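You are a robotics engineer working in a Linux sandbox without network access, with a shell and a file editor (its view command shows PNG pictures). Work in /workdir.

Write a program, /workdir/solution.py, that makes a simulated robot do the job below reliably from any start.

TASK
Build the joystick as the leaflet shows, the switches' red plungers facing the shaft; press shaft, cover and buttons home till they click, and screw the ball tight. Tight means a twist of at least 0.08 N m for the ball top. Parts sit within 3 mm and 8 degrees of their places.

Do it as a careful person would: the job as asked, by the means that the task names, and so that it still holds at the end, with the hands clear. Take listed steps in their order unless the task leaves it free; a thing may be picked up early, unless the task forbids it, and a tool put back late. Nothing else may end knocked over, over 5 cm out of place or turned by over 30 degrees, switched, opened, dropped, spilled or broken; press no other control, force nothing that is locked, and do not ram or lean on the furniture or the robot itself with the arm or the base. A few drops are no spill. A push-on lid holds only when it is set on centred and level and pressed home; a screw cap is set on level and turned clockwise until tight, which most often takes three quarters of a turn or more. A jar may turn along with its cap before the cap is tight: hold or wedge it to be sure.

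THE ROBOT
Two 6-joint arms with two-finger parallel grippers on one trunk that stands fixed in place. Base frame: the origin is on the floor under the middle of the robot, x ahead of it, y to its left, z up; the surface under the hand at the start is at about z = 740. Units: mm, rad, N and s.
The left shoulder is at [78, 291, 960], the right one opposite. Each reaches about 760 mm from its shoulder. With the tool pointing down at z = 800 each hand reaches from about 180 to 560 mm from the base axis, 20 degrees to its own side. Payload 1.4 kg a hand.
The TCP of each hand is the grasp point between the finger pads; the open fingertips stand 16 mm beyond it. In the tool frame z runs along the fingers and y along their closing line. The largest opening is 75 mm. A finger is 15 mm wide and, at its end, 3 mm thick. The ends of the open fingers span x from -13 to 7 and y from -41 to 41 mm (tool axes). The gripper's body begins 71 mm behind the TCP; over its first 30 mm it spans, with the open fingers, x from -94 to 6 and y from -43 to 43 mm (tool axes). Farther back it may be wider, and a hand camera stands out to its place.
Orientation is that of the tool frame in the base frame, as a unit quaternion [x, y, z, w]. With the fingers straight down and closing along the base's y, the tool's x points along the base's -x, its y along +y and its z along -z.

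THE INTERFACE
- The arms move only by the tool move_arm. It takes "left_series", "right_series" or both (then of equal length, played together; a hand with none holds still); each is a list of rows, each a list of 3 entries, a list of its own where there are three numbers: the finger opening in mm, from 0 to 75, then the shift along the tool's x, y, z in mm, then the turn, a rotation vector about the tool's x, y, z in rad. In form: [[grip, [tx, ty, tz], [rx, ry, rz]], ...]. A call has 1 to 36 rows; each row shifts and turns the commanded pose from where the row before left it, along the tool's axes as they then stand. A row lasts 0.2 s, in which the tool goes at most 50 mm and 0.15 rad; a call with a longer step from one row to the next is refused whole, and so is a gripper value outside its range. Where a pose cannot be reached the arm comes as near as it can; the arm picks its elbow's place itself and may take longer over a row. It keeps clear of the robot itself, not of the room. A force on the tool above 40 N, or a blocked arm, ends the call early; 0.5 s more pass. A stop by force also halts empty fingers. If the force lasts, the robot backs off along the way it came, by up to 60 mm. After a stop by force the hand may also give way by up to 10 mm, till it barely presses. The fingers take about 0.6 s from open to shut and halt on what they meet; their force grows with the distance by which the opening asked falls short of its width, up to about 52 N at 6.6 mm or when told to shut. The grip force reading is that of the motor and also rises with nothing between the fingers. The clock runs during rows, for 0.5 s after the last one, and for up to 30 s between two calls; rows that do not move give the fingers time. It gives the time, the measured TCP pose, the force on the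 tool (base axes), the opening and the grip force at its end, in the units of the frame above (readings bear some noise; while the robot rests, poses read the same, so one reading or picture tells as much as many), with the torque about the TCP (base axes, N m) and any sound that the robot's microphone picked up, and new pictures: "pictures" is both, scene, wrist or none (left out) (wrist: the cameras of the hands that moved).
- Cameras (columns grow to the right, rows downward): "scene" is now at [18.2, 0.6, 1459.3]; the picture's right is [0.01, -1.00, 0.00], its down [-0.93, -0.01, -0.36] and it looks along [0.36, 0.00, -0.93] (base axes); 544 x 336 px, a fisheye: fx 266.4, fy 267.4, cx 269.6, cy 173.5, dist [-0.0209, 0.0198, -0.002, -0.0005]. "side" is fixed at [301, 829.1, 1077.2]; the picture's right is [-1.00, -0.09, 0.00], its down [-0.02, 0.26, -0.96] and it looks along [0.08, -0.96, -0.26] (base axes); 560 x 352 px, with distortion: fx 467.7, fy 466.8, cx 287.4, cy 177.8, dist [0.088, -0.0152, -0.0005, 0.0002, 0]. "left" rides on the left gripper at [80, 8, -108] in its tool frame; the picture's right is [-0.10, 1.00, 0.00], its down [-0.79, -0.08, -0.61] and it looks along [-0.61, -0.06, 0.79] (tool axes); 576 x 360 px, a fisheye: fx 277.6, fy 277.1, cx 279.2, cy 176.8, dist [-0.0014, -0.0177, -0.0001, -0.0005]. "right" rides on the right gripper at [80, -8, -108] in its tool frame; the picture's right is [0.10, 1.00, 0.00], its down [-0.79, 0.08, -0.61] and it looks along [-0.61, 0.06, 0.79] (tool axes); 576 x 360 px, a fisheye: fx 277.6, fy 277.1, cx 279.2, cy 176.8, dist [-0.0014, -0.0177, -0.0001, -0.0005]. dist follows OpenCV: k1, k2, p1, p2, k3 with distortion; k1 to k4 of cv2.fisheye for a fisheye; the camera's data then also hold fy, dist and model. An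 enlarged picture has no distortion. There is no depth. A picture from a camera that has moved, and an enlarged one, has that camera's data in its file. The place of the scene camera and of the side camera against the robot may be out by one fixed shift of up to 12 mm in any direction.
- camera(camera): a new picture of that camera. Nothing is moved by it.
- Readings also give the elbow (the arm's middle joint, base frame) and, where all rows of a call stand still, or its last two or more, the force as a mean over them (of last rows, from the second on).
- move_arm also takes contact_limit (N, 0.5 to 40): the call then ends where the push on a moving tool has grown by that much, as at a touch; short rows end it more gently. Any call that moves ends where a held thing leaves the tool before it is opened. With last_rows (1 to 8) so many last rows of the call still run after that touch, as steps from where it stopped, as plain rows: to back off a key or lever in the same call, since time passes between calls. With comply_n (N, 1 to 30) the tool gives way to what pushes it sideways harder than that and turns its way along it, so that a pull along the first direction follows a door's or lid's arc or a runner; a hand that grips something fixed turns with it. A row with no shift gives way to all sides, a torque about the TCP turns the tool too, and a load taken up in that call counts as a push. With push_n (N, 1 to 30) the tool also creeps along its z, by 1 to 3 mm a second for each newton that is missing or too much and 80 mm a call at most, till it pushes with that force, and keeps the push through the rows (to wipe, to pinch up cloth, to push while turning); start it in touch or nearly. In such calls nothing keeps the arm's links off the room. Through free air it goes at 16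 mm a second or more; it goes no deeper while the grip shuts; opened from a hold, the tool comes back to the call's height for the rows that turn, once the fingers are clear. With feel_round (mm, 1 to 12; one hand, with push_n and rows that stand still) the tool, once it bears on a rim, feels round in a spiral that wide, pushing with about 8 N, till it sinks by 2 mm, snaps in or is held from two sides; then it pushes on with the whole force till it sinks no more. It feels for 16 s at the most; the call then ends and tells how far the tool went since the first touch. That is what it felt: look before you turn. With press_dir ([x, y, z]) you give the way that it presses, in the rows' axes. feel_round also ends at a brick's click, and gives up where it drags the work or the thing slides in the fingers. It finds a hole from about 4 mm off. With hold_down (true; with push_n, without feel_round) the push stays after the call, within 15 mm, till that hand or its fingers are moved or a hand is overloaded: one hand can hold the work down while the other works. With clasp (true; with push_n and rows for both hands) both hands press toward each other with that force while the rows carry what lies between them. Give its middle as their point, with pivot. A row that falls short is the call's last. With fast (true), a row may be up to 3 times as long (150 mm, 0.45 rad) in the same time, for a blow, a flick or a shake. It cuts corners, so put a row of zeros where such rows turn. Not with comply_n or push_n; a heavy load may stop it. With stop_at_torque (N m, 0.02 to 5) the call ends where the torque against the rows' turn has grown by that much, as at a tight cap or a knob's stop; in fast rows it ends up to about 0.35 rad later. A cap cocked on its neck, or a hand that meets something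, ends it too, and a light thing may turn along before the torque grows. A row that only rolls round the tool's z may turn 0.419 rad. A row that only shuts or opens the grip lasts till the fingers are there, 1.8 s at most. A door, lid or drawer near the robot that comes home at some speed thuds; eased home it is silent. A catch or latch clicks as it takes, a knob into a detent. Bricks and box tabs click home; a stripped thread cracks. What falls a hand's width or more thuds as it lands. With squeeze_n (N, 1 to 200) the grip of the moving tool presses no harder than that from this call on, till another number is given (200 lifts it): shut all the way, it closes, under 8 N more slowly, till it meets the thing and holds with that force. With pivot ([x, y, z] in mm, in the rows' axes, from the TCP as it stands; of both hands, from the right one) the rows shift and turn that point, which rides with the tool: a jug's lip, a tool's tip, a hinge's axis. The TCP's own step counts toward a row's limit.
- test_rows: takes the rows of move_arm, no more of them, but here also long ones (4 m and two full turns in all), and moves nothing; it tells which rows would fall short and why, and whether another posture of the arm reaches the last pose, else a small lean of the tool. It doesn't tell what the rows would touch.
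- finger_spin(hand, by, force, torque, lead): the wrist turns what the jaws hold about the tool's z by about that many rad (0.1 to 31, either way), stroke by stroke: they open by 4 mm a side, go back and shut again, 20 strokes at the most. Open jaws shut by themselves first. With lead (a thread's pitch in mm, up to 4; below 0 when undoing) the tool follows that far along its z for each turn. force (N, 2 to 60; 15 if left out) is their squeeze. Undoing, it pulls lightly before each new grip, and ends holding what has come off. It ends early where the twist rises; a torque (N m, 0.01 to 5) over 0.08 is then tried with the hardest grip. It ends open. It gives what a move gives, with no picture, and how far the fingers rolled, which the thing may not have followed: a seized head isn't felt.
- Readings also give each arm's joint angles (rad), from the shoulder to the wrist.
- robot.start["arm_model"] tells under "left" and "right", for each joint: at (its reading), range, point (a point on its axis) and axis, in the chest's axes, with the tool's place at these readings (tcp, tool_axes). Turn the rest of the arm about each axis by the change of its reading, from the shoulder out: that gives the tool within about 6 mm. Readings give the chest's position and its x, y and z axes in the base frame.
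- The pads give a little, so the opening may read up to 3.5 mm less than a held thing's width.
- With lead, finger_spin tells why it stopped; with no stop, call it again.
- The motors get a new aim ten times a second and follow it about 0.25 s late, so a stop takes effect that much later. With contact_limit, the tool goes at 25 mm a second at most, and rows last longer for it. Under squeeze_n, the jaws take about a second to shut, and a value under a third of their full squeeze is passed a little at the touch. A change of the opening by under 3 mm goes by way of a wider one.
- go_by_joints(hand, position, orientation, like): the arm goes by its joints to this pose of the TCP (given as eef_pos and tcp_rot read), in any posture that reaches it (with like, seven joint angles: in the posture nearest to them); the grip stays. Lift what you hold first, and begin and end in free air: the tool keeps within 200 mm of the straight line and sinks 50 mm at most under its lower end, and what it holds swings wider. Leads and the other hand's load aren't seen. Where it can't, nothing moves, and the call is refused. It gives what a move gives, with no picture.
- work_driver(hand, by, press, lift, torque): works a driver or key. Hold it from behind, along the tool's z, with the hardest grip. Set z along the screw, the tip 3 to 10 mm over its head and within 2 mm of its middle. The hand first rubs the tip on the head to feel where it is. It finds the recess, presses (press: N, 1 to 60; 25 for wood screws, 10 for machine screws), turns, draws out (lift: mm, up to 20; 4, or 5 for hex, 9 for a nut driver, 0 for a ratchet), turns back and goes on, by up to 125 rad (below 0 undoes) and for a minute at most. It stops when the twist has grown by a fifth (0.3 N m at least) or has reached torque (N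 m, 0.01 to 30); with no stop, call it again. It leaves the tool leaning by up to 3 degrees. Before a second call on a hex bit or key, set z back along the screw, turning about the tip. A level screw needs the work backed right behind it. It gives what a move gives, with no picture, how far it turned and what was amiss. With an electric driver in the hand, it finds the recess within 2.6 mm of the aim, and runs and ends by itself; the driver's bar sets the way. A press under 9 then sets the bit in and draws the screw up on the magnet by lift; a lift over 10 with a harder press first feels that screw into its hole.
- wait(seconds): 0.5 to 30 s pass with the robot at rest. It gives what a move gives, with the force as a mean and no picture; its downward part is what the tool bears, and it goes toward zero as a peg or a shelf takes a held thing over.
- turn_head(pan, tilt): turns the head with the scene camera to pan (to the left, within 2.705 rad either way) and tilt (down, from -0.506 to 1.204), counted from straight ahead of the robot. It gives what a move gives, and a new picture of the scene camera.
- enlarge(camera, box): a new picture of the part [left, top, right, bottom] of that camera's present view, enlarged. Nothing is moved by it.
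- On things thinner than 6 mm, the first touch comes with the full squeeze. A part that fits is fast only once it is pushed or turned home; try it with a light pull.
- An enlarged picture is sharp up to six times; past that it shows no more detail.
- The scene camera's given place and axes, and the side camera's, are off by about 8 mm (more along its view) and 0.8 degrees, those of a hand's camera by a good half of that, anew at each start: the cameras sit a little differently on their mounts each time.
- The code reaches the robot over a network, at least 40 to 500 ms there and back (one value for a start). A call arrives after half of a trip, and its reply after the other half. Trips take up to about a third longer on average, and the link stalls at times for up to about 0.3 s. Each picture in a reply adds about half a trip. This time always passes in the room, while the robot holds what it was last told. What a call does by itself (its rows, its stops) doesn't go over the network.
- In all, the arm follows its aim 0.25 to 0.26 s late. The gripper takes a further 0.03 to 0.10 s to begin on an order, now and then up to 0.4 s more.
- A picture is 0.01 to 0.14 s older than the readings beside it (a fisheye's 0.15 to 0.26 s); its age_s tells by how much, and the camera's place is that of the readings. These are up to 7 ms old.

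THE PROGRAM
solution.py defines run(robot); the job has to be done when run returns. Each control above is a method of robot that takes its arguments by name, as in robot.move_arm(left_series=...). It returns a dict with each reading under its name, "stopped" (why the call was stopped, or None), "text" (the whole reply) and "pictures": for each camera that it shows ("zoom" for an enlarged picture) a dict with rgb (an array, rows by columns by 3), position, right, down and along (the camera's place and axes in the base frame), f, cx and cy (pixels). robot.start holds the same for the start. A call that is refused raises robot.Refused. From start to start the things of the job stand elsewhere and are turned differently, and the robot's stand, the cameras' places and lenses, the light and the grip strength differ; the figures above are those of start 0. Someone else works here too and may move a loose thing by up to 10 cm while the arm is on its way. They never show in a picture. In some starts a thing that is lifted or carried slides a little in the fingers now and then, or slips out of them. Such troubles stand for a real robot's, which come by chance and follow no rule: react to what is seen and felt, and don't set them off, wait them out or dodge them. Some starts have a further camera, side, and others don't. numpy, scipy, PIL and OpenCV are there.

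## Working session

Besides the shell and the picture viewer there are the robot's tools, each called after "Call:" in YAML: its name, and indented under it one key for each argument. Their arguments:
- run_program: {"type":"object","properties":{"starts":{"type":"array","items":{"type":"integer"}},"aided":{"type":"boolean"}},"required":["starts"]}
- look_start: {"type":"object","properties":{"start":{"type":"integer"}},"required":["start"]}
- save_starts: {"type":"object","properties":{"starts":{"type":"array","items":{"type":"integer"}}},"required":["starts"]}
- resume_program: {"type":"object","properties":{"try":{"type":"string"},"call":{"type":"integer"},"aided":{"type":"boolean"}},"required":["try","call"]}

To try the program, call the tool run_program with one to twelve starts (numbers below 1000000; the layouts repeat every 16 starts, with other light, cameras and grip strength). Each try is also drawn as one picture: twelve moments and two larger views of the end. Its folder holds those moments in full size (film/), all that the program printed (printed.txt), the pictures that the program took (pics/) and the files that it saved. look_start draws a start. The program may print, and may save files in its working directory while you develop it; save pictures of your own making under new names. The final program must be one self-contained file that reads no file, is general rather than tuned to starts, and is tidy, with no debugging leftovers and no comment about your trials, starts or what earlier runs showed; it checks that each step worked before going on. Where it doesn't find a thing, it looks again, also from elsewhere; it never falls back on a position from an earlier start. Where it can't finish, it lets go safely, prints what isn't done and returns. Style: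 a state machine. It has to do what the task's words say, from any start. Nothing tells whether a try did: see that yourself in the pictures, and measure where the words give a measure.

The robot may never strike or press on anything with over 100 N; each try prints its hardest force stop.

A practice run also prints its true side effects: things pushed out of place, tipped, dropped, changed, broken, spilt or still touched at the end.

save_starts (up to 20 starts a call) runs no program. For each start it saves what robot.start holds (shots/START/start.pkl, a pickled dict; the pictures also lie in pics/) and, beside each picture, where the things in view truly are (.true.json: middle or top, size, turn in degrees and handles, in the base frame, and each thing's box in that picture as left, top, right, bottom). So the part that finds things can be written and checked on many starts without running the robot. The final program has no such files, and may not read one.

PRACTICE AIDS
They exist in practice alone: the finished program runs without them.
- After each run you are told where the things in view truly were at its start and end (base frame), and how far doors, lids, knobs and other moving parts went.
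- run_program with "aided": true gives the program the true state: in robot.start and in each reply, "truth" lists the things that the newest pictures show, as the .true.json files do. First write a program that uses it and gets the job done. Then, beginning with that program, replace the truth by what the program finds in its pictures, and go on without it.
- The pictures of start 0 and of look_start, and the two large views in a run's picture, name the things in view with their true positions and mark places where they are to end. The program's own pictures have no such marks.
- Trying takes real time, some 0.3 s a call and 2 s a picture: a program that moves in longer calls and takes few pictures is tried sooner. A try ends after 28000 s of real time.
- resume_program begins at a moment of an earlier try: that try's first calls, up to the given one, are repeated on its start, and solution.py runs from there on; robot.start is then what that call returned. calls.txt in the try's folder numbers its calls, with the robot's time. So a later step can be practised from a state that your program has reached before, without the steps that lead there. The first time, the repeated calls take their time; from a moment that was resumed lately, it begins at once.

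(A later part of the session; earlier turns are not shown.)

```bash
cd /workdir && cat src/a_geom.py src/c_parts.py
```

```text
import math
from dataclasses import dataclass, field, replace
from functools import cached_property, lru_cache
from itertools import product

import cv2
import numpy as np
from scipy.spatial import ConvexHull, cKDTree
from scipy.spatial.transform import Rotation

# ----------------------------------------------------------------------------
# Poses: 4 x 4 matrices, lengths in mm, angles in rad
# ----------------------------------------------------------------------------

UP = np.array([0.0, 0.0, 1.0])


def rot(vector):
    return cv2.Rodrigues(np.asarray(vector, float))[0]


def rotvec(matrix):
    return Rotation.from_matrix(matrix).as_rotvec()


def pose(position=(0, 0, 0), matrix=None, yaw=0.0):
    out = np.eye(4)
    out[:3, :3] = rot(UP * yaw) if matrix is None else matrix
    out[:3, 3] = position
    return out


def inverse(p):
    return np.linalg.inv(p)


def apply(p, points):
    return np.asarray(points, float) @ p[:3, :3].T + p[:3, 3]


def shifted(p, by):
    out = np.array(p)
    out[..., :3, 3] += by
    return out


def nudged(p, step):
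    """The pose shifted by step[:3] and turned about its own origin by step[3:]."""
    return pose(p[:3, 3] + step[:3], rot(step[3:]) @ p[:3, :3])


def difference(a, b):
    """The step that nudges pose b into pose a."""
    return np.r_[a[:3, 3] - b[:3, 3], rotvec(a[:3, :3] @ b[:3, :3].T)]


def heading(p):
    return math.atan2(p[1, 0] - p[0, 1], p[0, 0] + p[1, 1])


def lean(p):
    return math.acos(np.clip(p[2, 2], -1, 1))


def wrap(angle, period=2 * math.pi):
    return (angle + period / 2) % period - period / 2


def swing(a, b):
    """The least rotation that turns direction a into direction b."""
    axis = np.cross(a, b)
    size = np.linalg.norm(axis)
    return rot(axis * math.atan2(size, np.dot(a, b)) / max(size, 1e-12))


def norm(v):
    return float(np.linalg.norm(v))


# ----------------------------------------------------------------------------
# Shapes: the edges that a camera sees of a thing, and the solids that hide them
# ----------------------------------------------------------------------------


def circle(radius, centre=(0, 0), count=24):
    a = np.arange(count) * 2 * math.pi / count
    return np.c_[np.cos(a), np.sin(a)] * radius + centre


def rectangle(width, depth, centre=(0, 0), corner=0.0):
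    points = []
    for k, (sx, sy) in enumerate([(1, 1), (-1, 1), (-1, -1), (1, -1)]):
        for a in np.linspace(0, math.pi / 2, 5 if corner else 1) + k * math.pi / 2:
            points.append([sx * (width / 2 - corner) + corner * math.cos(a),
                           sy * (depth / 2 - corner) + corner * math.sin(a)])
    return np.array(points) + centre


def at_height(outline, z):
    return np.c_[outline, np.full(len(outline), float(z))]


def hull(points):
    """The planes (outward normal, offset) round these points."""
    return np.unique(ConvexHull(points).equations.round(5), axis=0)


def outside(points, solids):
    """How far each point is outside the nearest of the convex solids."""
    return np.min([(planes[:, :-1] @ points.T + planes[:, -1:]).max(0) for planes in solids], 0)


def placed(solids, place):
    back = inverse(place)
    return [planes @ back for planes in solids]


def hidden(points, eye, solids, skin=0.25):
    """Which points have one of the convex solids between them and the eye."""
    out = np.zeros(len(points), bool)
    rays = eye - points
    for planes in solids:
        depth = points @ planes[:, :3].T + planes[:, 3] + skin
        rate = rays @ planes[:, :3].T
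        rate[np.abs(rate) < 1e-9] = 1e-9
        cross = -depth / rate
        enter = np.where(rate < 0, cross, 0).max(1)
        leave = np.where(rate > 0, cross, 1).min(1)
        out |= np.maximum(enter, 0) < np.minimum(leave, 1)
    return out


class Shape:
    def __init__(self, spacing):
        self.spacing = spacing
        self.points = np.zeros((0, 3))
        self.tangents = np.zeros((0, 3))
        self.cones = []
        self.balls = []
        self.solids = []

    def line(self, a, b):
        a, b = np.array(a, float), np.array(b, float)
        count = max(1, round(norm(b - a) / self.spacing))
        along = (np.arange(count)[:, None] + 0.5) / count
        self.points = np.r_[self.points, a + along * (b - a)]
        self.tangents = np.r_[self.tangents, np.tile((b - a) / norm(b - a), (count, 1))]

    def lines(self, corners):
        for a, b in zip(corners, corners[1:]):
            self.line(a, b)

    def loop(self, outline, z):
        self.lines(at_height(np.r_[outline, outline[:1]], z))

    def ring(self, radius, z, centre=(0, 0)):
        unit = circle(1, count=max(10, round(2 * math.pi * radius / self.spacing)))
        self.points = np.r_[self.points, at_height(unit * radius + centre, z)]
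        self.tangents = np.r_[self.tangents, at_height(unit[:, ::-1] * [-1, 1], 0)]

    def solid(self, outline, bottom, top):
        self.solids.append(hull(np.r_[at_height(outline, bottom), at_height(outline, top)]))

    def block(self, width, depth, bottom, top, centre=(0, 0), corner=0.0, foot=True):
        outline = rectangle(width, depth, centre, corner)
        self.solid(outline, bottom, top)
        self.loop(outline, top)
        if foot:
            self.loop(outline, bottom)
        for x, y in rectangle(width - 2 * corner, depth - 2 * corner, centre):
            self.cones.append((x, y, corner, bottom, corner, top))

    def cone(self, low, high, centre=(0, 0), rims=(True, True)):
        """A piece of a turned part from (radius, z) low to (radius, z) high."""
        self.cones.append((*centre, *low, *high))
        self.solids.append(hull(np.concatenate(
            [at_height(circle(r, centre, 20), z) for r, z in (low, high)])))
        for (r, z), drawn in zip((low, high), rims):
            if drawn:
                self.ring(r, z, centre)

    def add(self, other, place, edges=True):
        self.solids += placed(other.solids, place)
        if edges:
            self.points = np.r_[self.points, apply(place, other.points)]
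            self.tangents = np.r_[self.tangents, other.tangents @ place[:3, :3].T]
            for x, y, r0, z0, r1, z1 in other.cones:
                x, y, z = apply(place, [x, y, 0])
                self.cones.append((x, y, r0, z0 + z, r1, z1 + z))
            self.balls += [(apply(place, centre), radius) for centre, radius in other.balls]
        return self

    @cached_property
    def skin(self):
        """Points spread over the surface, for keeping clear of it."""
        rim = np.concatenate([self.edges(eye)[0] for eye in np.r_[np.eye(3), -np.eye(3)] * 1e3])
        step = float(np.clip(np.ptp(rim, axis=0).max() / 30, 3, 14))
        grid = np.mgrid[tuple(slice(a, b + step, step) for a, b in zip(rim.min(0), rim.max(0)))]
        grid = grid.reshape(3, -1).T
        points = [rim]
        for planes in self.solids:
            depths = grid @ planes[:, :3].T + planes[:, 3]
            depth, normals = depths.max(1), planes[depths.argmax(1), :3]
            near = np.abs(depth) <= step / 2
            points.append(grid[near] - depth[near, None] * normals[near])
        points = np.concatenate(points)
        return points[np.unique((points / step).round(), axis=0, return_index=True)[1]]

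    @cached_property
    def envelope(self):
        """A convex solid of few faces round the whole shape."""
        normals = np.r_[at_height(circle(1, count=12), 0), [UP, -UP]]
        return np.c_[normals, -(self.skin @ normals.T).max(0)]

    def edges(self, eye):
        """Points and directions of all edges and outlines for an eye there."""
        points, tangents = [self.points], [self.tangents]
        for x, y, r0, z0, r1, z1 in self.cones:
            reach = math.hypot(eye[0] - x, eye[1] - y)
            ratio = (r0 + (r1 - r0) * (eye[2] - z0) / (z1 - z0)) / max(reach, 1e-6)
            if abs(ratio) >= 1:
                continue
            count = max(1, round((z1 - z0) / self.spacing))
            along = (np.arange(count)[:, None] + 0.5) / count
            for side in (1, -1) if r0 + r1 else (1,):
                a = math.atan2(eye[1] - y, eye[0] - x) + side * math.acos(ratio)
                low = np.array([x + r0 * math.cos(a), y + r0 * math.sin(a), z0])
                run = np.array([x + r1 * math.cos(a), y + r1 * math.sin(a), z1]) - low
                points.append(low + along * run)
                tangents.append(np.tile(run / norm(run), (count, 1)))
        for centre, radius in self.balls:
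            away = norm(eye - centre)
            frame = swing(UP, (eye - centre) / away)
            unit = circle(1, count=round(2 * math.pi * radius / self.spacing))
            rim = radius * math.sqrt(max(1 - (radius / away) ** 2, 0))
            points.append(centre + at_height(unit * rim, radius ** 2 / away) @ frame.T)
            tangents.append(at_height(unit[:, ::-1] * [-1, 1], 0) @ frame.T)
        return np.concatenate(points), np.concatenate(tangents)
# ----------------------------------------------------------------------------
# The parts, each in a frame at the middle of its underside
# ----------------------------------------------------------------------------

TABLE = 740.0
AXIS = (0.0, 16.0)
BUTTON_HOLES = [(22.0, -44.0), (-22.0, -44.0)]
PLATE_TOP, PEDESTAL_TOP, SOCKET_TOP = 13.0, 24.0, 24.4
COVER_TOP, BOSS_TOP = 34.0, 49.0
BALL_CENTRE = (0.0, 0.0, 16.0)
SHAFT_IN_HOLDER = pose([-27, 0, 6])
SWITCH_SEATS = [pose([*AXIS, 0], yaw=k * math.pi / 2) @ pose([0, -25, PEDESTAL_TOP])
                for k in range(4)]


def base_shape():
    shape = Shape(2.0)
    shape.block(94.8, 130.6, 2.2, PLATE_TOP, corner=6.5)
    shape.loop(rectangle(59.75, 27.75, (0, -44)), 13.9)
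    for hole in BUTTON_HOLES:
        shape.ring(5.8, 14.7, hole)
    shape.block(22.7, 22.7, PLATE_TOP, SOCKET_TOP, AXIS, foot=False)
    shape.loop(rectangle(13.6, 13.6, AXIS), SOCKET_TOP)
    pedestal = Shape(1.5)
    pedestal.block(28.05, 16.05, PLATE_TOP - PEDESTAL_TOP, 0)
    for pin in [(10, 4), (-10, -4)]:
        pedestal.cone((1.48, 0), (1.48, 7.0), pin, rims=(False, False))
    for seat in SWITCH_SEATS:
        shape.add(pedestal, seat)
    return shape


def switch_shape():
    """The plunger points along y."""
    shape = Shape(1.0)
    shape.block(28, 16, 0, 10, corner=1.6)
    for hole in [(10, 4), (-10, -4)]:
        shape.ring(1.79, 10, hole)
    shape.loop(rectangle(6.1, 5.1, (0, 5.5)), 10)
    shape.block(6, 4.25, 2.6, 7.6, (0, 10.12))
    shape.spacing = 2.0
    for y in (3.9, -3.9):
        shape.block(6, 0.8, 2.5, 7.4, (-17, y))
    shape.spacing = 1.0
    return shape


def shaft_shape():
    shape = Shape(1.5)
    shape.block(10, 10, 0, 10)
    shape.cone((4.9, 10), (4.9, 80), rims=(False, True))
    shape.cone((2.9, 81), (2.9, 89), rims=(False, False))
    return shape


def holder_shape():
    shape = Shape(2.0)
    shape.block(100, 44, 0, 4.6, corner=4)
    shape.block(23.1, 23.1, 4.6, 16.6, SHAFT_IN_HOLDER[:2, 3])
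    shape.loop(rectangle(13, 13, SHAFT_IN_HOLDER[:2, 3]), 16.6)
    return shape


def ring_shape():
    shape = Shape(1.0)
    shape.cone((11.5, 0), (11.5, 12))
    shape.ring(6.5, 12)
    return shape


def cover_shape():
    shape = Shape(2.5)
    shape.block(96, 132, 0, COVER_TOP, corner=8)
    shape.spacing = 1.5
    shape.cone((21.9, COVER_TOP), (21.9, BOSS_TOP), AXIS)
    shape.ring(9.9, BOSS_TOP, AXIS)
    for hole in BUTTON_HOLES:
        shape.ring(12.2, COVER_TOP, hole)
    arrow = np.array([[-4.5, 28], [4.5, 28], [0, 36.3]])
    for k in range(4):
        shape.loop(arrow @ rot(UP * k * math.pi / 2)[:2, :2] + AXIS, COVER_TOP)
    return shape


def button_shape():
    shape = Shape(1.0)
    shape.cone((11.85, 0), (11.85, 17.5))
    shape.cone((14.5, 17.5), (14.5, 21), rims=(True, False))
    shape.cone((10.9, 22), (10.9, 27.2), rims=(False, True))
    return shape


def sleeve_shape():
    shape = Shape(1.0)
    shape.cone((19, 0), (19, 2.6))
    shape.cone((8.5, 2.6), (8.5, 31.4))
    shape.ring(5.25, 31.4)
    return shape


def ball_shape():
    shape = Shape(1.0)
    shape.balls.append((np.array(BALL_CENTRE), 17.0))
    shape.solids.append(hull(np.concatenate(
        [at_height(circle(16.6 * math.cos(a), count=12), 16 + 16.6 * math.sin(a))
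         for a in np.linspace(-1.2, 1.3, 6)])))
    return shape


def leaflet_shape():
    shape = Shape(6.0)
    corners = np.array([[-210, 90, 265], [-210, -94, 3], [210, -94, 3], [210, 90, 265]], float)
    shape.lines(corners)
    shape.solids.append(hull(np.r_[corners, corners + [0, 6, -3]]))
    return shape


def feeder_shape():
    shape = Shape(4.0)
    shape.block(120, 104, 0, 74, corner=4)
    return shape


@dataclass
class Hold:
    """A way to hold a part: between which point, how wide, the camera facing which ways."""
    point: tuple
    width: float
    yaws: tuple = tuple(np.arange(24) * math.pi / 12)
    cost: float = 0.0
    pad: tuple = (-0.5, 0, 10.3)  # where that point lies in the tool's frame

    def spread(self, skew):
        """How wide the part is for jaws that meet it at this angle."""
        return self.width + 20 * abs(skew)

    def grasp(self, yaw, tilt):
        """The tool in the part's frame."""
        return hand_down(self.point, yaw, tilt) @ inverse(pose(self.pad))


@dataclass(eq=False)
class Kind:
    name: str
    shape: Shape
    colour: str  # of the patch that gives it away in a view from above
    patch: tuple  # that patch's radius and height, and how far off the middle it may lie
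    period: float = 2 * math.pi  # it looks the same when turned by this; 0 for a round thing
    holds: tuple = ()
    margin: float = 2.0
    rough: bool = False  # it is only an obstacle, and its shape is a rough one
    twist: float = 0.0  # how far the hand has to turn it before letting go

    @property
    def height(self):
        return self.shape.skin[:, 2].max()

    @property
    def radius(self):
        return np.linalg.norm(self.shape.skin[:, :2], axis=1).max()


ALONG_X, ALONG_Y = (0, math.pi), (math.pi / 2, -math.pi / 2)
LEAFLET = Kind("leaflet", leaflet_shape(), "light", (100, 80, 25), margin=14, rough=True)
FEEDER = Kind("label feeder", feeder_shape(), "dark", (55, 50, 50), math.pi, margin=25, rough=True)
HOLDER = Kind("holder", holder_shape(), "dark", (22, 4, 35))
BASE = Kind("base", base_shape(), "dark", (50, 10, 35), margin=0)
COVER = Kind("cover", cover_shape(), "light", (66, 30, 25), holds=(Hold((*AXIS, 43), 43.8),))
SWITCH = Kind("switch", switch_shape(), "red", (4, 9, 12), holds=(
    Hold((0, 2.1, 8), 20.2, ALONG_X), Hold((-2.9, 0, 8), 33.8, ALONG_Y, 0.5)))
SHAFT = Kind("shaft", shaft_shape(), "dark", (5, 5, 45), math.pi / 2, (Hold((0, 0, 66), 9.8),))
RING = Kind("ring", ring_shape(), "light", (11, 12, 8), 0, (Hold((0, 0, 8.5), 23),))
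BUTTON = Kind("button", button_shape(), "green", (14, 20, 8), 0, (Hold((0, 0, 28), 21.8),))
SLEEVE = Kind("sleeve", sleeve_shape(), "dark", (18, 5, 10), 0, (Hold((0, 0, 22), 17),))
BALL = Kind("ball", ball_shape(), "blue", (16, 16, 8), 0,
            (Hold(BALL_CENTRE, 34, pad=(-2.5, 0, 6.5)),), twist=1.0)
KIT = [LEAFLET, COVER, BASE, FEEDER, HOLDER, BALL, *[BUTTON] * 2, *[SWITCH] * 4, RING, SLEEVE,
       SHAFT]
```

```bash
cd /workdir && cat src/d_vision.py src/e_world.py
```

```text
# ----------------------------------------------------------------------------
# Vision: fitting the edges of a shape to an enlarged picture
# ----------------------------------------------------------------------------


@dataclass
class Fit:
    pose: np.ndarray
    score: float = 0.0
    count: int = 0
    information: np.ndarray = field(default_factory=lambda: np.zeros((6, 6)))

    @property
    def merit(self):
        return self.score * self.count / (self.count + 15)


def camera_pose(data):
    u, _, vt = np.linalg.svd(np.c_[data["right"], data["down"], data["along"]])
    return pose(data["position"], u @ vt)


def sample(image, where):
    where = where.astype(np.float32)
    return cv2.remap(image, where[..., 0], where[..., 1], cv2.INTER_LINEAR,
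                     borderMode=cv2.BORDER_REPLICATE)


class Picture:
    """An enlarged picture. All poses in here are in the camera's frame."""

    def __init__(self, data):
        self.rgb = np.ascontiguousarray(data["rgb"])
        self.focal = data["f"]
        self.centre = np.array([data["cx"], data["cy"]])
        self.size = np.array(self.rgb.shape[1::-1])
        self.read = camera_pose(data)
        self.blockers = []
        self.tone = cv2.GaussianBlur(np.log(self.rgb.astype(np.float32) + 25), (0, 0), 0.9)
        grain = np.median(np.linalg.norm(self.tone[2:] - self.tone[:-2], axis=2))
        self.faint = max(0.025, 2.2 * float(grain))
        self.edge_maps = {}

    def pixels(self, points):
        return points[..., :2] / np.maximum(points[..., 2:], 1) * self.focal + self.centre

    def inside(self, pixels, border=3):
        return ((pixels > border) & (pixels < self.size - 1 - border)).all(-1)

    def visible_edges(self, shape, at, framed=True):
        """Edge points of the shape (in its frame) and their normals in the picture."""
        eye = inverse(at)[:3, 3]
        points, tangents = shape.edges(eye)
        keep = ~hidden(points, eye, shape.solids)
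        seen = apply(at, points)
        keep &= ~hidden(seen, np.zeros(3), self.blockers, skin=0) & (seen[:, 2] > 30)
        if framed:
            keep &= self.inside(self.pixels(seen))
        seen = seen[keep]
        run = self.pixels(seen + 0.1 * tangents[keep] @ at[:3, :3].T) - self.pixels(seen)
        run /= np.linalg.norm(run, axis=1, keepdims=True) + 1e-9
        return points[keep], run[:, ::-1] * [-1, 1]

    def nearest_edges(self, pixels, normals, reach):
        """Offset along each normal to the likeliest edge, and that edge's strength."""
        steps = np.arange(-math.ceil(reach) - 2, math.ceil(reach) + 3.0)
        across = pixels[:, None] + steps[:, None] * normals[:, None]
        along = normals[:, None, ::-1] * [1.5, -1.5]
        profile = sum(sample(self.tone, across + k * along) for k in (-1, 0, 1)) / 3
        slope = np.linalg.norm(profile[:, 2:] - profile[:, :-2], axis=2)
        before, here, after = slope[:, :-2], slope[:, 1:-1], slope[:, 2:]
        steps = steps[2:-2]
        merit = np.sqrt(np.minimum(here, 0.5)) * np.exp(-0.5 * (steps / (0.6 * reach)) ** 2)
        merit *= (here >= before) & (here > after)
        best = np.arange(len(pixels)), merit.argmax(1)
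        a, b, c = before[best], here[best], after[best]
        offset = steps[best[1]] + np.clip(0.5 * (a - c) / (a - 2 * b + c - 1e-9), -0.5, 0.5)
        return offset, b * (merit[best] > 0)

    def refine(self, shape, start, expected, spread, reaches=(8, 6, 4, 3, 2, 2)):
        """Least-squares pose, held to the expected one by its covariance `spread`."""
        fit = Fit(start)
        prior = np.linalg.inv(spread)
        for reach in reaches:
            points, normals = self.visible_edges(shape, fit.pose)
            if len(points) < 15:
                return Fit(start)
            seen = apply(fit.pose, points)
            offset, strength = self.nearest_edges(self.pixels(seen), normals, reach)
            pull = np.c_[normals, -(normals * seen[:, :2]).sum(1) / seen[:, 2]]
            pull *= self.focal / seen[:, 2:]
            slopes = np.c_[pull, np.cross(seen - fit.pose[:3, 3], pull)]
            weight = np.clip((strength / self.faint - 1) / 3, 0, 1)
            weight *= (2 / reach) ** 2 / (1 + (offset / (0.35 * reach)) ** 2) ** 2
            information = slopes.T @ (slopes * weight[:, None])
            step = np.linalg.solve(information + prior, slopes.T @ (weight * offset)
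                                   + prior @ difference(expected, fit.pose))
            good = (np.abs(offset - slopes @ step) < 1.2) & (strength > 1.3 * self.faint)
            fit = Fit(nudged(fit.pose, step), float(good.mean()), len(points), information)
        return fit

    @cached_property
    def edge_layers(self):
        """Edge strength in eight directions."""
        dx, dy = (cv2.Sobel(self.tone, cv2.CV_32F, *d) / 4 for d in ((1, 0), (0, 1)))
        xx, xy, yy = (np.einsum("ijk,ijk->ij", a, b) for a, b in ((dx, dx), (dx, dy), (dy, dy)))
        slopes = [np.sqrt(np.abs((xx + yy) / 2 + (xx - yy) / 2 * math.cos(a) + xy * math.sin(a)))
                  for a in np.arange(8) * math.pi / 4]
        return [(255 * np.sqrt(np.clip((slopes[k] - slopes[k - 4]) / (5 * self.faint) - 0.1, 0, 1)))
                .astype(np.uint8) for k in range(8)]

    def edge_map(self, blur):
        """The layers widened by `blur` pixels, with a neutral border for all beyond the frame."""
        if blur not in self.edge_maps:
            wide = (cv2.blur(cv2.dilate(layer, np.ones((blur, blur), np.uint8)), (blur, blur))
                    for layer in self.edge_layers)
            self.edge_maps[blur] = np.array([np.pad(layer, 1, constant_values=90) for layer in wide])
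        return self.edge_maps[blur]

    def agreement(self, shape, start, grid, maps):
        """How well the shape's edges lie on the picture's, for each shift in the grid."""
        points, normals = self.visible_edges(shape, start, framed=False)
        if len(points) < 15:
            return np.zeros(len(grid))
        every = np.linspace(0, len(points) - 1, min(len(points), 120)).astype(int)
        layer = np.round(np.arctan2(*normals[every].T[::-1]) * 8 / math.pi).astype(int) % 8
        seen = apply(start, points[every]).T.astype(np.float32)
        x, y, z = seen[:, None] + grid.T.astype(np.float32)[:, :, None]
        scale = float(self.focal) / np.maximum(z, 1)
        column, row = ((value * scale + float(centre + 1.5)).astype(np.int32).clip(0, int(size + 1))
                       for value, centre, size in zip((x, y), self.centre, self.size))
        return maps[layer, row, column].sum(1) / (len(every) + 10)

    def search(self, shape, expected, spread, up, period=2 * math.pi, tries=4):
        """The best fit within `spread` of the expected pose, sliding and turning about `up`."""
        level = swing(UP, up)
        basis = np.kron(np.eye(2), level)
        doubt = np.sqrt(np.diag(basis.T @ spread @ basis))
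        distance, scale = norm(expected[:3, 3]), self.focal / expected[2, 3]
        radius = np.linalg.norm(shape.skin, axis=1).max()
        shift = 2.5 * doubt[:2].max() + doubt[2]
        stride = max(2.5 / scale, shift / 12)
        maps = self.edge_map(2 * round(stride * scale / 2) + 1)
        grid = np.array([[x, y, 0] for x in ladder(shift, stride) for y in ladder(shift, stride)])
        grid = grid @ level.T
        found = []
        for turn in ladder(min(2.5 * doubt[5], period / 2), min(1.5 * stride / radius, 0.15)):
            for farther in ladder(2 * doubt[2] / distance, 1.5 * stride / radius):
                start = nudged(expected, np.r_[expected[:3, 3] * farther, up * turn])
                merit = self.agreement(shape, start, grid, maps)
                for _ in range(2):
                    best = merit.argmax()
                    found.append((merit[best], shifted(start, grid[best]), turn))
                    merit[np.linalg.norm(grid - grid[best], axis=1) < 2.5 * stride] = 0
        found.sort(key=lambda item: -item[0])
        fits = [self.refine(shape, start, nudged(expected, np.r_[0, 0, 0, up * turn]), spread)
                for _, start, turn in found[:tries]]
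        return max(fits, key=lambda fit: fit.merit)


def ladder(limit, step):
    count = round(limit / step)
    return np.arange(-count, count + 1) * step


def spread_of(frame, shift, turn):
    """A pose covariance from deviations along and about the axes of a frame."""
    basis = np.kron(np.eye(2), frame[:3, :3])
    return basis @ np.diag(np.r_[shift, turn].astype(float) ** 2) @ basis.T


def lens(focal, cx, cy):
    return np.array([[focal, 0, cx], [0, focal, cy], [0, 0, 1]])


def zoom_box(whole, direction, angle):
    """The box in a fisheye picture round a direction (camera axes), `angle` to each side."""
    off = math.hypot(*direction[:2]) + 1e-9
    middle = whole["f"] * direction[:2] / off * math.atan2(off, direction[2])
    half = int(np.clip(whole["f"] * angle, 48, 150))
    limit = np.array(whole["rgb"].shape[1::-1]) - 1 - half
    x, y = np.clip(middle + [whole["cx"], whole["cy"]], half, limit).astype(int).tolist()
    return [x - half, y - half, x + half, y + half]


def top_view(tiles, scale=1.4, xs=(150, 860), ys=(-450, 520)):
    """Enlarged scene pictures joined into one that looks straight down on the bench."""
    eye = np.array(tiles[0]["position"])
    data = {"position": eye, "right": [0, -1, 0], "down": [-1, 0, 0], "along": [0, 0, -1],
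            "f": scale * (eye[2] - TABLE), "cx": scale * (ys[1] - eye[1]),
            "cy": scale * (xs[1] - eye[0])}
    size = (round(scale * (ys[1] - ys[0])), round(scale * (xs[1] - xs[0])))
    rays = camera_pose(data)[:3, :3] @ inverse(lens(data["f"], data["cx"], data["cy"]))
    total, weights = np.zeros((*size[::-1], 3), np.float32), np.zeros(size[::-1], np.float32)
    for tile in tiles:
        warp = inverse(lens(tile["f"], tile["cx"], tile["cy"]) @ camera_pose(tile)[:3, :3].T @ rays)
        inner = np.pad(np.ones(np.subtract(tile["rgb"].shape[:2], 4), np.uint8), 2)
        weight = cv2.warpPerspective(cv2.distanceTransform(inner, cv2.DIST_L1, 3), warp, size) ** 2
        rgb = cv2.warpPerspective(tile["rgb"].astype(np.float32), warp, size)
        both = (weight > 1) & (weights > 1)
        if both.sum() > 500:
            rgb *= np.median((total[both] / weights[both, None] + 1) / (rgb[both] + 1), axis=0)
        total += rgb * weight[..., None]
        weights += weight
    data["rgb"] = total / (weights[..., None] + 1e-6)
    return Picture(data)


def colour_masks(picture):
    """Which pixels have which colour, judged against the blue mat that fills the middle."""
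    tone = np.log(cv2.GaussianBlur(picture.rgb.astype(np.float32), (0, 0), 1.0) + 8)
    rows, columns = tone.shape[:2]
    middle = np.s_[rows // 3:rows * 5 // 6:3, columns // 4:columns * 3 // 4:3]
    shown = picture.rgb.any(2)
    mat = np.median(tone[middle][shown[middle]], 0)
    red, green, blue = np.moveaxis(tone - mat, 2, 0)
    warm, leafy = red - blue, green - (red + blue) / 2
    return {"mat": (abs(warm) < 0.16) & (abs(leafy) < 0.1) & (abs(green) < 0.6),
            "light": (green > 0.05) & (warm > 0.2) & (warm < 1.1) & (abs(leafy) < 0.17),
            "dark": (green < -0.25) & (warm > 0.12) & (abs(leafy) < 0.2) & shown,
            "green": (leafy > 0.35) & (warm < 0.8),
            "blue": warm < -0.45,
            "red": (warm > 0.7) & (leafy < -0.1)}


def patches(mask, clutter, radius, allowed, count):
    """The pixels where the mask best makes a patch of this radius with little round it."""
    inner, outer, crowd = (cv2.blur(layer.astype(np.float32), (2 * round(half) + 1,) * 2)
                           for layer, half in ((mask, 0.8 * radius), (mask, 1.6 * radius),
                                               (clutter, 1.3 * radius + 25)))
    response = (inner - 0.8 * (4 * outer - inner) / 3) * (1 - 0.9 * crowd) * allowed
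    for _ in range(count):
        y, x = np.unravel_index(response.argmax(), response.shape)
        if response[y, x] < 0.05:
            return
        yield np.array([x, y])
        cv2.circle(response, (int(x), int(y)), round(2 * radius + 8), 0, -1)


def large_areas(mask, share):
    """The pixels of the mask's connected areas that have at least this share of the largest."""
    _, labels, stats, _ = cv2.connectedComponentsWithStats(mask.astype(np.uint8))
    areas = np.r_[0, stats[1:, cv2.CC_STAT_AREA]]
    return np.argwhere((areas >= max(1, share * areas.max()))[labels])[:, ::-1].astype(np.int32)
# ----------------------------------------------------------------------------
# The world: one Kalman filter over the things' poses and the errors of arms and cameras
# ----------------------------------------------------------------------------

GOOD_FIT = 0.55
MOUNT_DOUBT = [3.5, 3.5, 5, 0.007, 0.007, 0.007]
ARM_DOUBT = [0.012, 0.02, 0.02, 0.025, 0.025, 0.07, 0.015, 0.015]  # six offsets, two sags
SCENE_DOUBT = [9, 9, 9, 0.012, 0.012, 0.012]


class Thing:
    """A thing on the bench. One that sits in another has a seat in its host's frame."""

    def __init__(self, kind, block):
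        self.kind, self.block = kind, block
        self.pose = self.host = self.seat = None
        self.riders = []
        self.held = False

    @property
    def place(self):
        return self.pose if self.host is None else self.host.pose @ self.seat

    @property
    def shape(self):
        if not self.riders:
            return self.kind.shape
        shape = Shape(self.kind.shape.spacing).add(self.kind.shape, pose())
        for rider in self.riders:
            shape.add(rider.kind.shape, rider.seat, edges=rider.kind in (COVER, SHAFT))
        shape.skin = np.concatenate(
            [self.kind.shape.skin] + [apply(r.seat, r.kind.shape.skin) for r in self.riders])
        return shape

    def sit(self, host, seat):
        self.lose()
        self.host, self.seat = host, seat
        host.riders.append(self)

    def lose(self):
        if self.host:
            self.host.riders.remove(self)
        self.pose = self.host = self.seat = None


@dataclass
class View:
    """A picture, with the joint readings and the camera's nominal pose on its carrier."""
    camera: str
    picture: Picture
    mount: np.ndarray
    joints: np.ndarray = None


class World:
    def __init__(self):
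        doubts = {"left": MOUNT_DOUBT + ARM_DOUBT, "right": MOUNT_DOUBT + ARM_DOUBT,
                  "scene": SCENE_DOUBT, **{k: [1] * 6 for k in range(len(KIT))}}
        ends = np.cumsum([len(doubt) for doubt in doubts.values()])
        self.blocks = {key: slice(end - len(doubts[key]), end) for key, end in zip(doubts, ends)}
        self.covariance = np.diag(np.concatenate(list(doubts.values())) ** 2)
        self.trims = {camera: np.zeros(len(doubts[camera])) for camera in [*SIDES, "scene"]}
        self.things = [Thing(kind, self.blocks[k]) for k, kind in enumerate(KIT)]
        self.bench = None

    def all(self, kind):
        return [thing for thing in self.things if thing.kind is kind]

    def the(self, kind):
        return self.all(kind)[0]

    def standing(self):
        return [thing for thing in self.things if thing.pose is not None]

    def missing(self):
        return [thing for thing in self.things
                if thing.pose is None and thing.host is None and not thing.held]

    def joint_errors(self, hand, q, trim=None):
        """True minus read joint angles; shoulder and elbow sag with the arm's reach."""
        trim = self.trims[hand] if trim is None else trim
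        fore = np.sin(q[..., 1] + q[..., 2])
        errors = np.zeros_like(q) + trim[6:12]
        errors[..., 1] += trim[12] * (np.sin(q[..., 1]) + fore - 1.2)
        errors[..., 2] += trim[13] * (fore - 0.7)
        return errors

    def camera(self, view, trim=None):
        trim = self.trims[view.camera] if trim is None else trim
        mount = nudged(view.mount, trim[:6])
        if view.joints is None:
            return mount
        errors = self.joint_errors(view.camera, view.joints, trim)
        return forward(SIDES[view.camera], view.joints + errors) @ mount

    def put(self, thing, at, shift, turn):
        """Believe the thing to stand there, give or take so much sideways and in yaw."""
        thing.lose()
        thing.pose = at
        self.covariance[thing.block] = self.covariance[:, thing.block] = 0
        loose = 8 if thing.kind.rough else 1
        doubt = np.array([shift, shift, 0.4 * loose, 0.004 * loose, 0.004 * loose,
                          turn if thing.kind.period else 0.01])
        self.covariance[thing.block, thing.block] = np.diag(doubt ** 2)

    def doubt(self, thing, shift, turn):
        more = np.array([shift, shift, 0.1, 0.001, 0.001, turn if thing.kind.period else 0])
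        self.covariance[thing.block, thing.block] += np.diag(more ** 2)

    def expect(self, view, thing):
        """The thing's pose in the camera (None: the tool's), its slopes and its covariance."""
        def seen(trim):
            if thing is None:
                return inverse(nudged(view.mount, trim[:6]))
            return inverse(self.camera(view, trim)) @ thing.pose

        trim = self.trims[view.camera]
        expected = seen(trim)
        slopes = np.zeros((6, len(self.covariance)))
        slopes[:, self.blocks[view.camera]] = np.transpose(
            [difference(seen(trim + step), expected) / 1e-4 for step in np.eye(len(trim)) * 1e-4])
        wobble = np.array([0.15] * 3 + [0.002] * 3)
        if thing is not None:
            slopes[:, thing.block] = np.kron(np.eye(2), self.camera(view)[:3, :3].T)
            wobble = np.array([0.7] * 3 + [0.003] * 3) * (2 if view.joints is None else 1)
            wobble *= 6 if thing.kind.rough else 1
        return expected, slopes, slopes @ self.covariance @ slopes.T + np.diag(wobble ** 2)

    def find(self, view, thing, shift=0.0, turn=0.0):
        """The best fit of a thing that may have moved by about so much."""
        expected, _, spread = self.expect(view, thing)
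        up = self.camera(view)[2, :3]
        spread = spread + spread_of(inverse(self.camera(view)), [shift, shift, 0], [0, 0, turn])
        period = thing.kind.period if lean(thing.pose) < 0.3 else 2 * math.pi
        return view.picture.search(thing.shape, expected, spread, up, period)

    def learn(self, view, thing, shape, fit):
        """Take a fit into the filter; returns the pose as this very picture has it."""
        if thing is not None:
            turn = heading(self.camera(view) @ fit.pose @ inverse(thing.pose))
            if abs(turn) > 0.15:
                thing.pose = nudged(thing.pose, np.r_[0, 0, 0, UP * turn])
        expected, slopes, spread = self.expect(view, thing)
        fit = view.picture.refine(shape, fit.pose, expected, spread, (3, 2, 2))
        gain = self.covariance @ slopes.T
        step = gain @ np.linalg.solve(spread, difference(fit.pose, expected))
        weight = np.linalg.solve(np.eye(6) + fit.information @ spread, fit.information)
        self.covariance -= gain @ (weight + weight.T) / 2 @ gain.T
        for camera, trim in self.trims.items():
            trim += step[self.blocks[camera]]
        for other in self.standing():
            other.pose = nudged(other.pose, step[other.block])
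        return self.camera(view) @ fit.pose

    def solids_near(self, thing, reach=170):
        return [planes for other in self.standing()
                if other is not thing and not other.kind.rough
                and norm(other.pose[:3, 3] - thing.pose[:3, 3]) < reach
                for planes in placed(other.shape.solids, other.pose)]


class Survey:
    """Checks the known things in a view from above, and looks for the missing ones."""

    def __init__(self, world, view):
        self.world, self.view, self.picture = world, view, view.picture
        self.masks = colour_masks(self.picture)
        self.rim = cv2.convexHull(large_areas(self.masks["mat"], 0.15))
        bench = cv2.fillConvexPoly(np.zeros(self.picture.size[::-1], np.uint8), self.rim, 1)
        self.allowed = cv2.dilate(bench, np.ones((15, 161), np.uint8))
        self.free = np.ones_like(bench)

    def whole(self):
        """The view shows all of the bench."""
        world = self.world
        for thing in world.standing():
            fit = world.find(self.view, thing)
            if fit.score > GOOD_FIT and self.is_new(thing, fit):
                self.accept(thing, fit)
            else:
                thing.pose = None
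        for thing in world.missing():
            self.discover(thing)
        world.bench = self.on_level(self.rim[:, 0], 0)[:, :2]

    def partial(self):
        """The view shows a part of the bench."""
        for thing in self.world.standing():
            if not thing.kind.rough:
                self.take_up(thing, Fit(self.world.expect(self.view, thing)[0]))
        for thing in self.world.missing():
            if not thing.kind.rough:
                self.discover(thing)

    def on_level(self, pixels, height):
        """Where these pixels look at this height above the table."""
        camera = self.world.camera(self.view)
        flat = (np.atleast_2d(pixels) - self.picture.centre) / self.picture.focal
        rays = at_height(flat, 1) @ camera[:3, :3].T
        return camera[:3, 3] + rays * (TABLE + height - camera[2, 3]) / rays[:, 2:]

    def area(self, thing, fit):
        pixels = self.picture.pixels(apply(fit.pose, thing.kind.shape.skin)).astype(np.int32)
        return cv2.fillConvexPoly(np.zeros_like(self.free), cv2.convexHull(pixels), 1)

    def is_new(self, thing, fit):
        """Whether the fit covers mostly what is neither mat nor a thing found before."""
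        area = self.area(thing, fit)
        return (area * self.free * ~self.masks["mat"]).sum() > 0.45 * area.sum()

    def accept(self, thing, fit):
        self.world.learn(self.view, thing, thing.shape, fit)
        self.take_up(thing, fit)

    def take_up(self, thing, fit):
        self.free[cv2.dilate(self.area(thing, fit), np.ones((5, 5), np.uint8)) > 0] = 0
        if thing.riders:
            self.picture.blockers += placed(thing.shape.solids, fit.pose)

    def leaflet_guess(self):
        """The largest light area stands on the edge that is nearest to the robot."""
        light = self.masks["light"] * self.free * self.allowed
        area = large_areas(light, 1)
        rim = area[np.roll(light, -4, 0)[area[:, 1], area[:, 0]] == 0]
        points = self.on_level(rim, 3)[:, :2]
        guesses = []
        for yaw in ladder(0.6, 0.01) if len(area) > 20000 else ():
            depth, side = (points @ rot(UP * yaw)[:2, :2]).T
            front = 3 * np.bincount((depth / 3).round().clip(0).astype(int)).argmax()
            edge = side[abs(depth - front) < 3]
            at = pose(yaw=yaw) @ pose([front + 94, np.median(edge), TABLE], yaw=-math.pi / 2)
            guesses.append((len(edge), at))
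        return [max(guesses, key=lambda guess: guess[0])[1]] if guesses else []

    def guesses(self, kind):
        if kind is LEAFLET:
            return self.leaflet_guess()
        radius, height, _ = kind.patch
        scale = self.picture.focal / (self.picture.read[2, 3] - TABLE - height)
        clutter = (self.masks["light"] | self.masks["dark"]) * self.free
        pixels = patches(self.masks[kind.colour] * self.free, clutter, radius * scale,
                         self.allowed, 6)
        return [pose([*self.on_level(pixel, height)[0, :2], TABLE], yaw=-math.pi / 2)
                for pixel in pixels]

    def in_holder(self):
        """Whether the shaft is seen standing in its holder."""
        holder = self.world.the(HOLDER)
        if holder.pose is None:
            return False
        expected = self.world.expect(self.view, holder)[0] @ SHAFT_IN_HOLDER
        spread = spread_of(expected, [1.5, 1.5, 1], [0.04, 0.04, 0.05])
        fit = self.picture.search(SHAFT.shape, expected, spread, expected[:3, 2], SHAFT.period)
        return fit.score > GOOD_FIT

    def discover(self, thing):
        kind, camera = thing.kind, self.world.camera(self.view)
        if kind is SHAFT and self.in_holder():
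            thing.sit(self.world.the(HOLDER), SHAFT_IN_HOLDER)
            return
        turn = {LEAFLET: 0.015, FEEDER: 0.1}.get(kind, 3 if kind.period else 0.01)
        best, slack = Fit(None), kind.patch[2] / 2.5
        covered = any(rider.kind is COVER for rider in thing.riders)
        for guess in self.guesses(COVER if covered else kind):
            expected = inverse(camera) @ guess
            spread = spread_of(expected, [slack, slack, 3], [0.012, 0.012, turn])
            fit = self.picture.search(thing.shape, expected, spread, camera[2, :3], kind.period, 8)
            if fit.merit > best.merit and self.is_new(thing, fit):
                best = fit
            if best.score > 0.8:
                break
        if best.score > {LEAFLET: 0.1, FEEDER: 0.4, RING: 0.45}.get(kind, GOOD_FIT):
            at = camera @ best.pose
            self.world.put(thing, pose([*at[:2, 3], TABLE], yaw=heading(at)), 100, 1)
            self.accept(thing, best)
```

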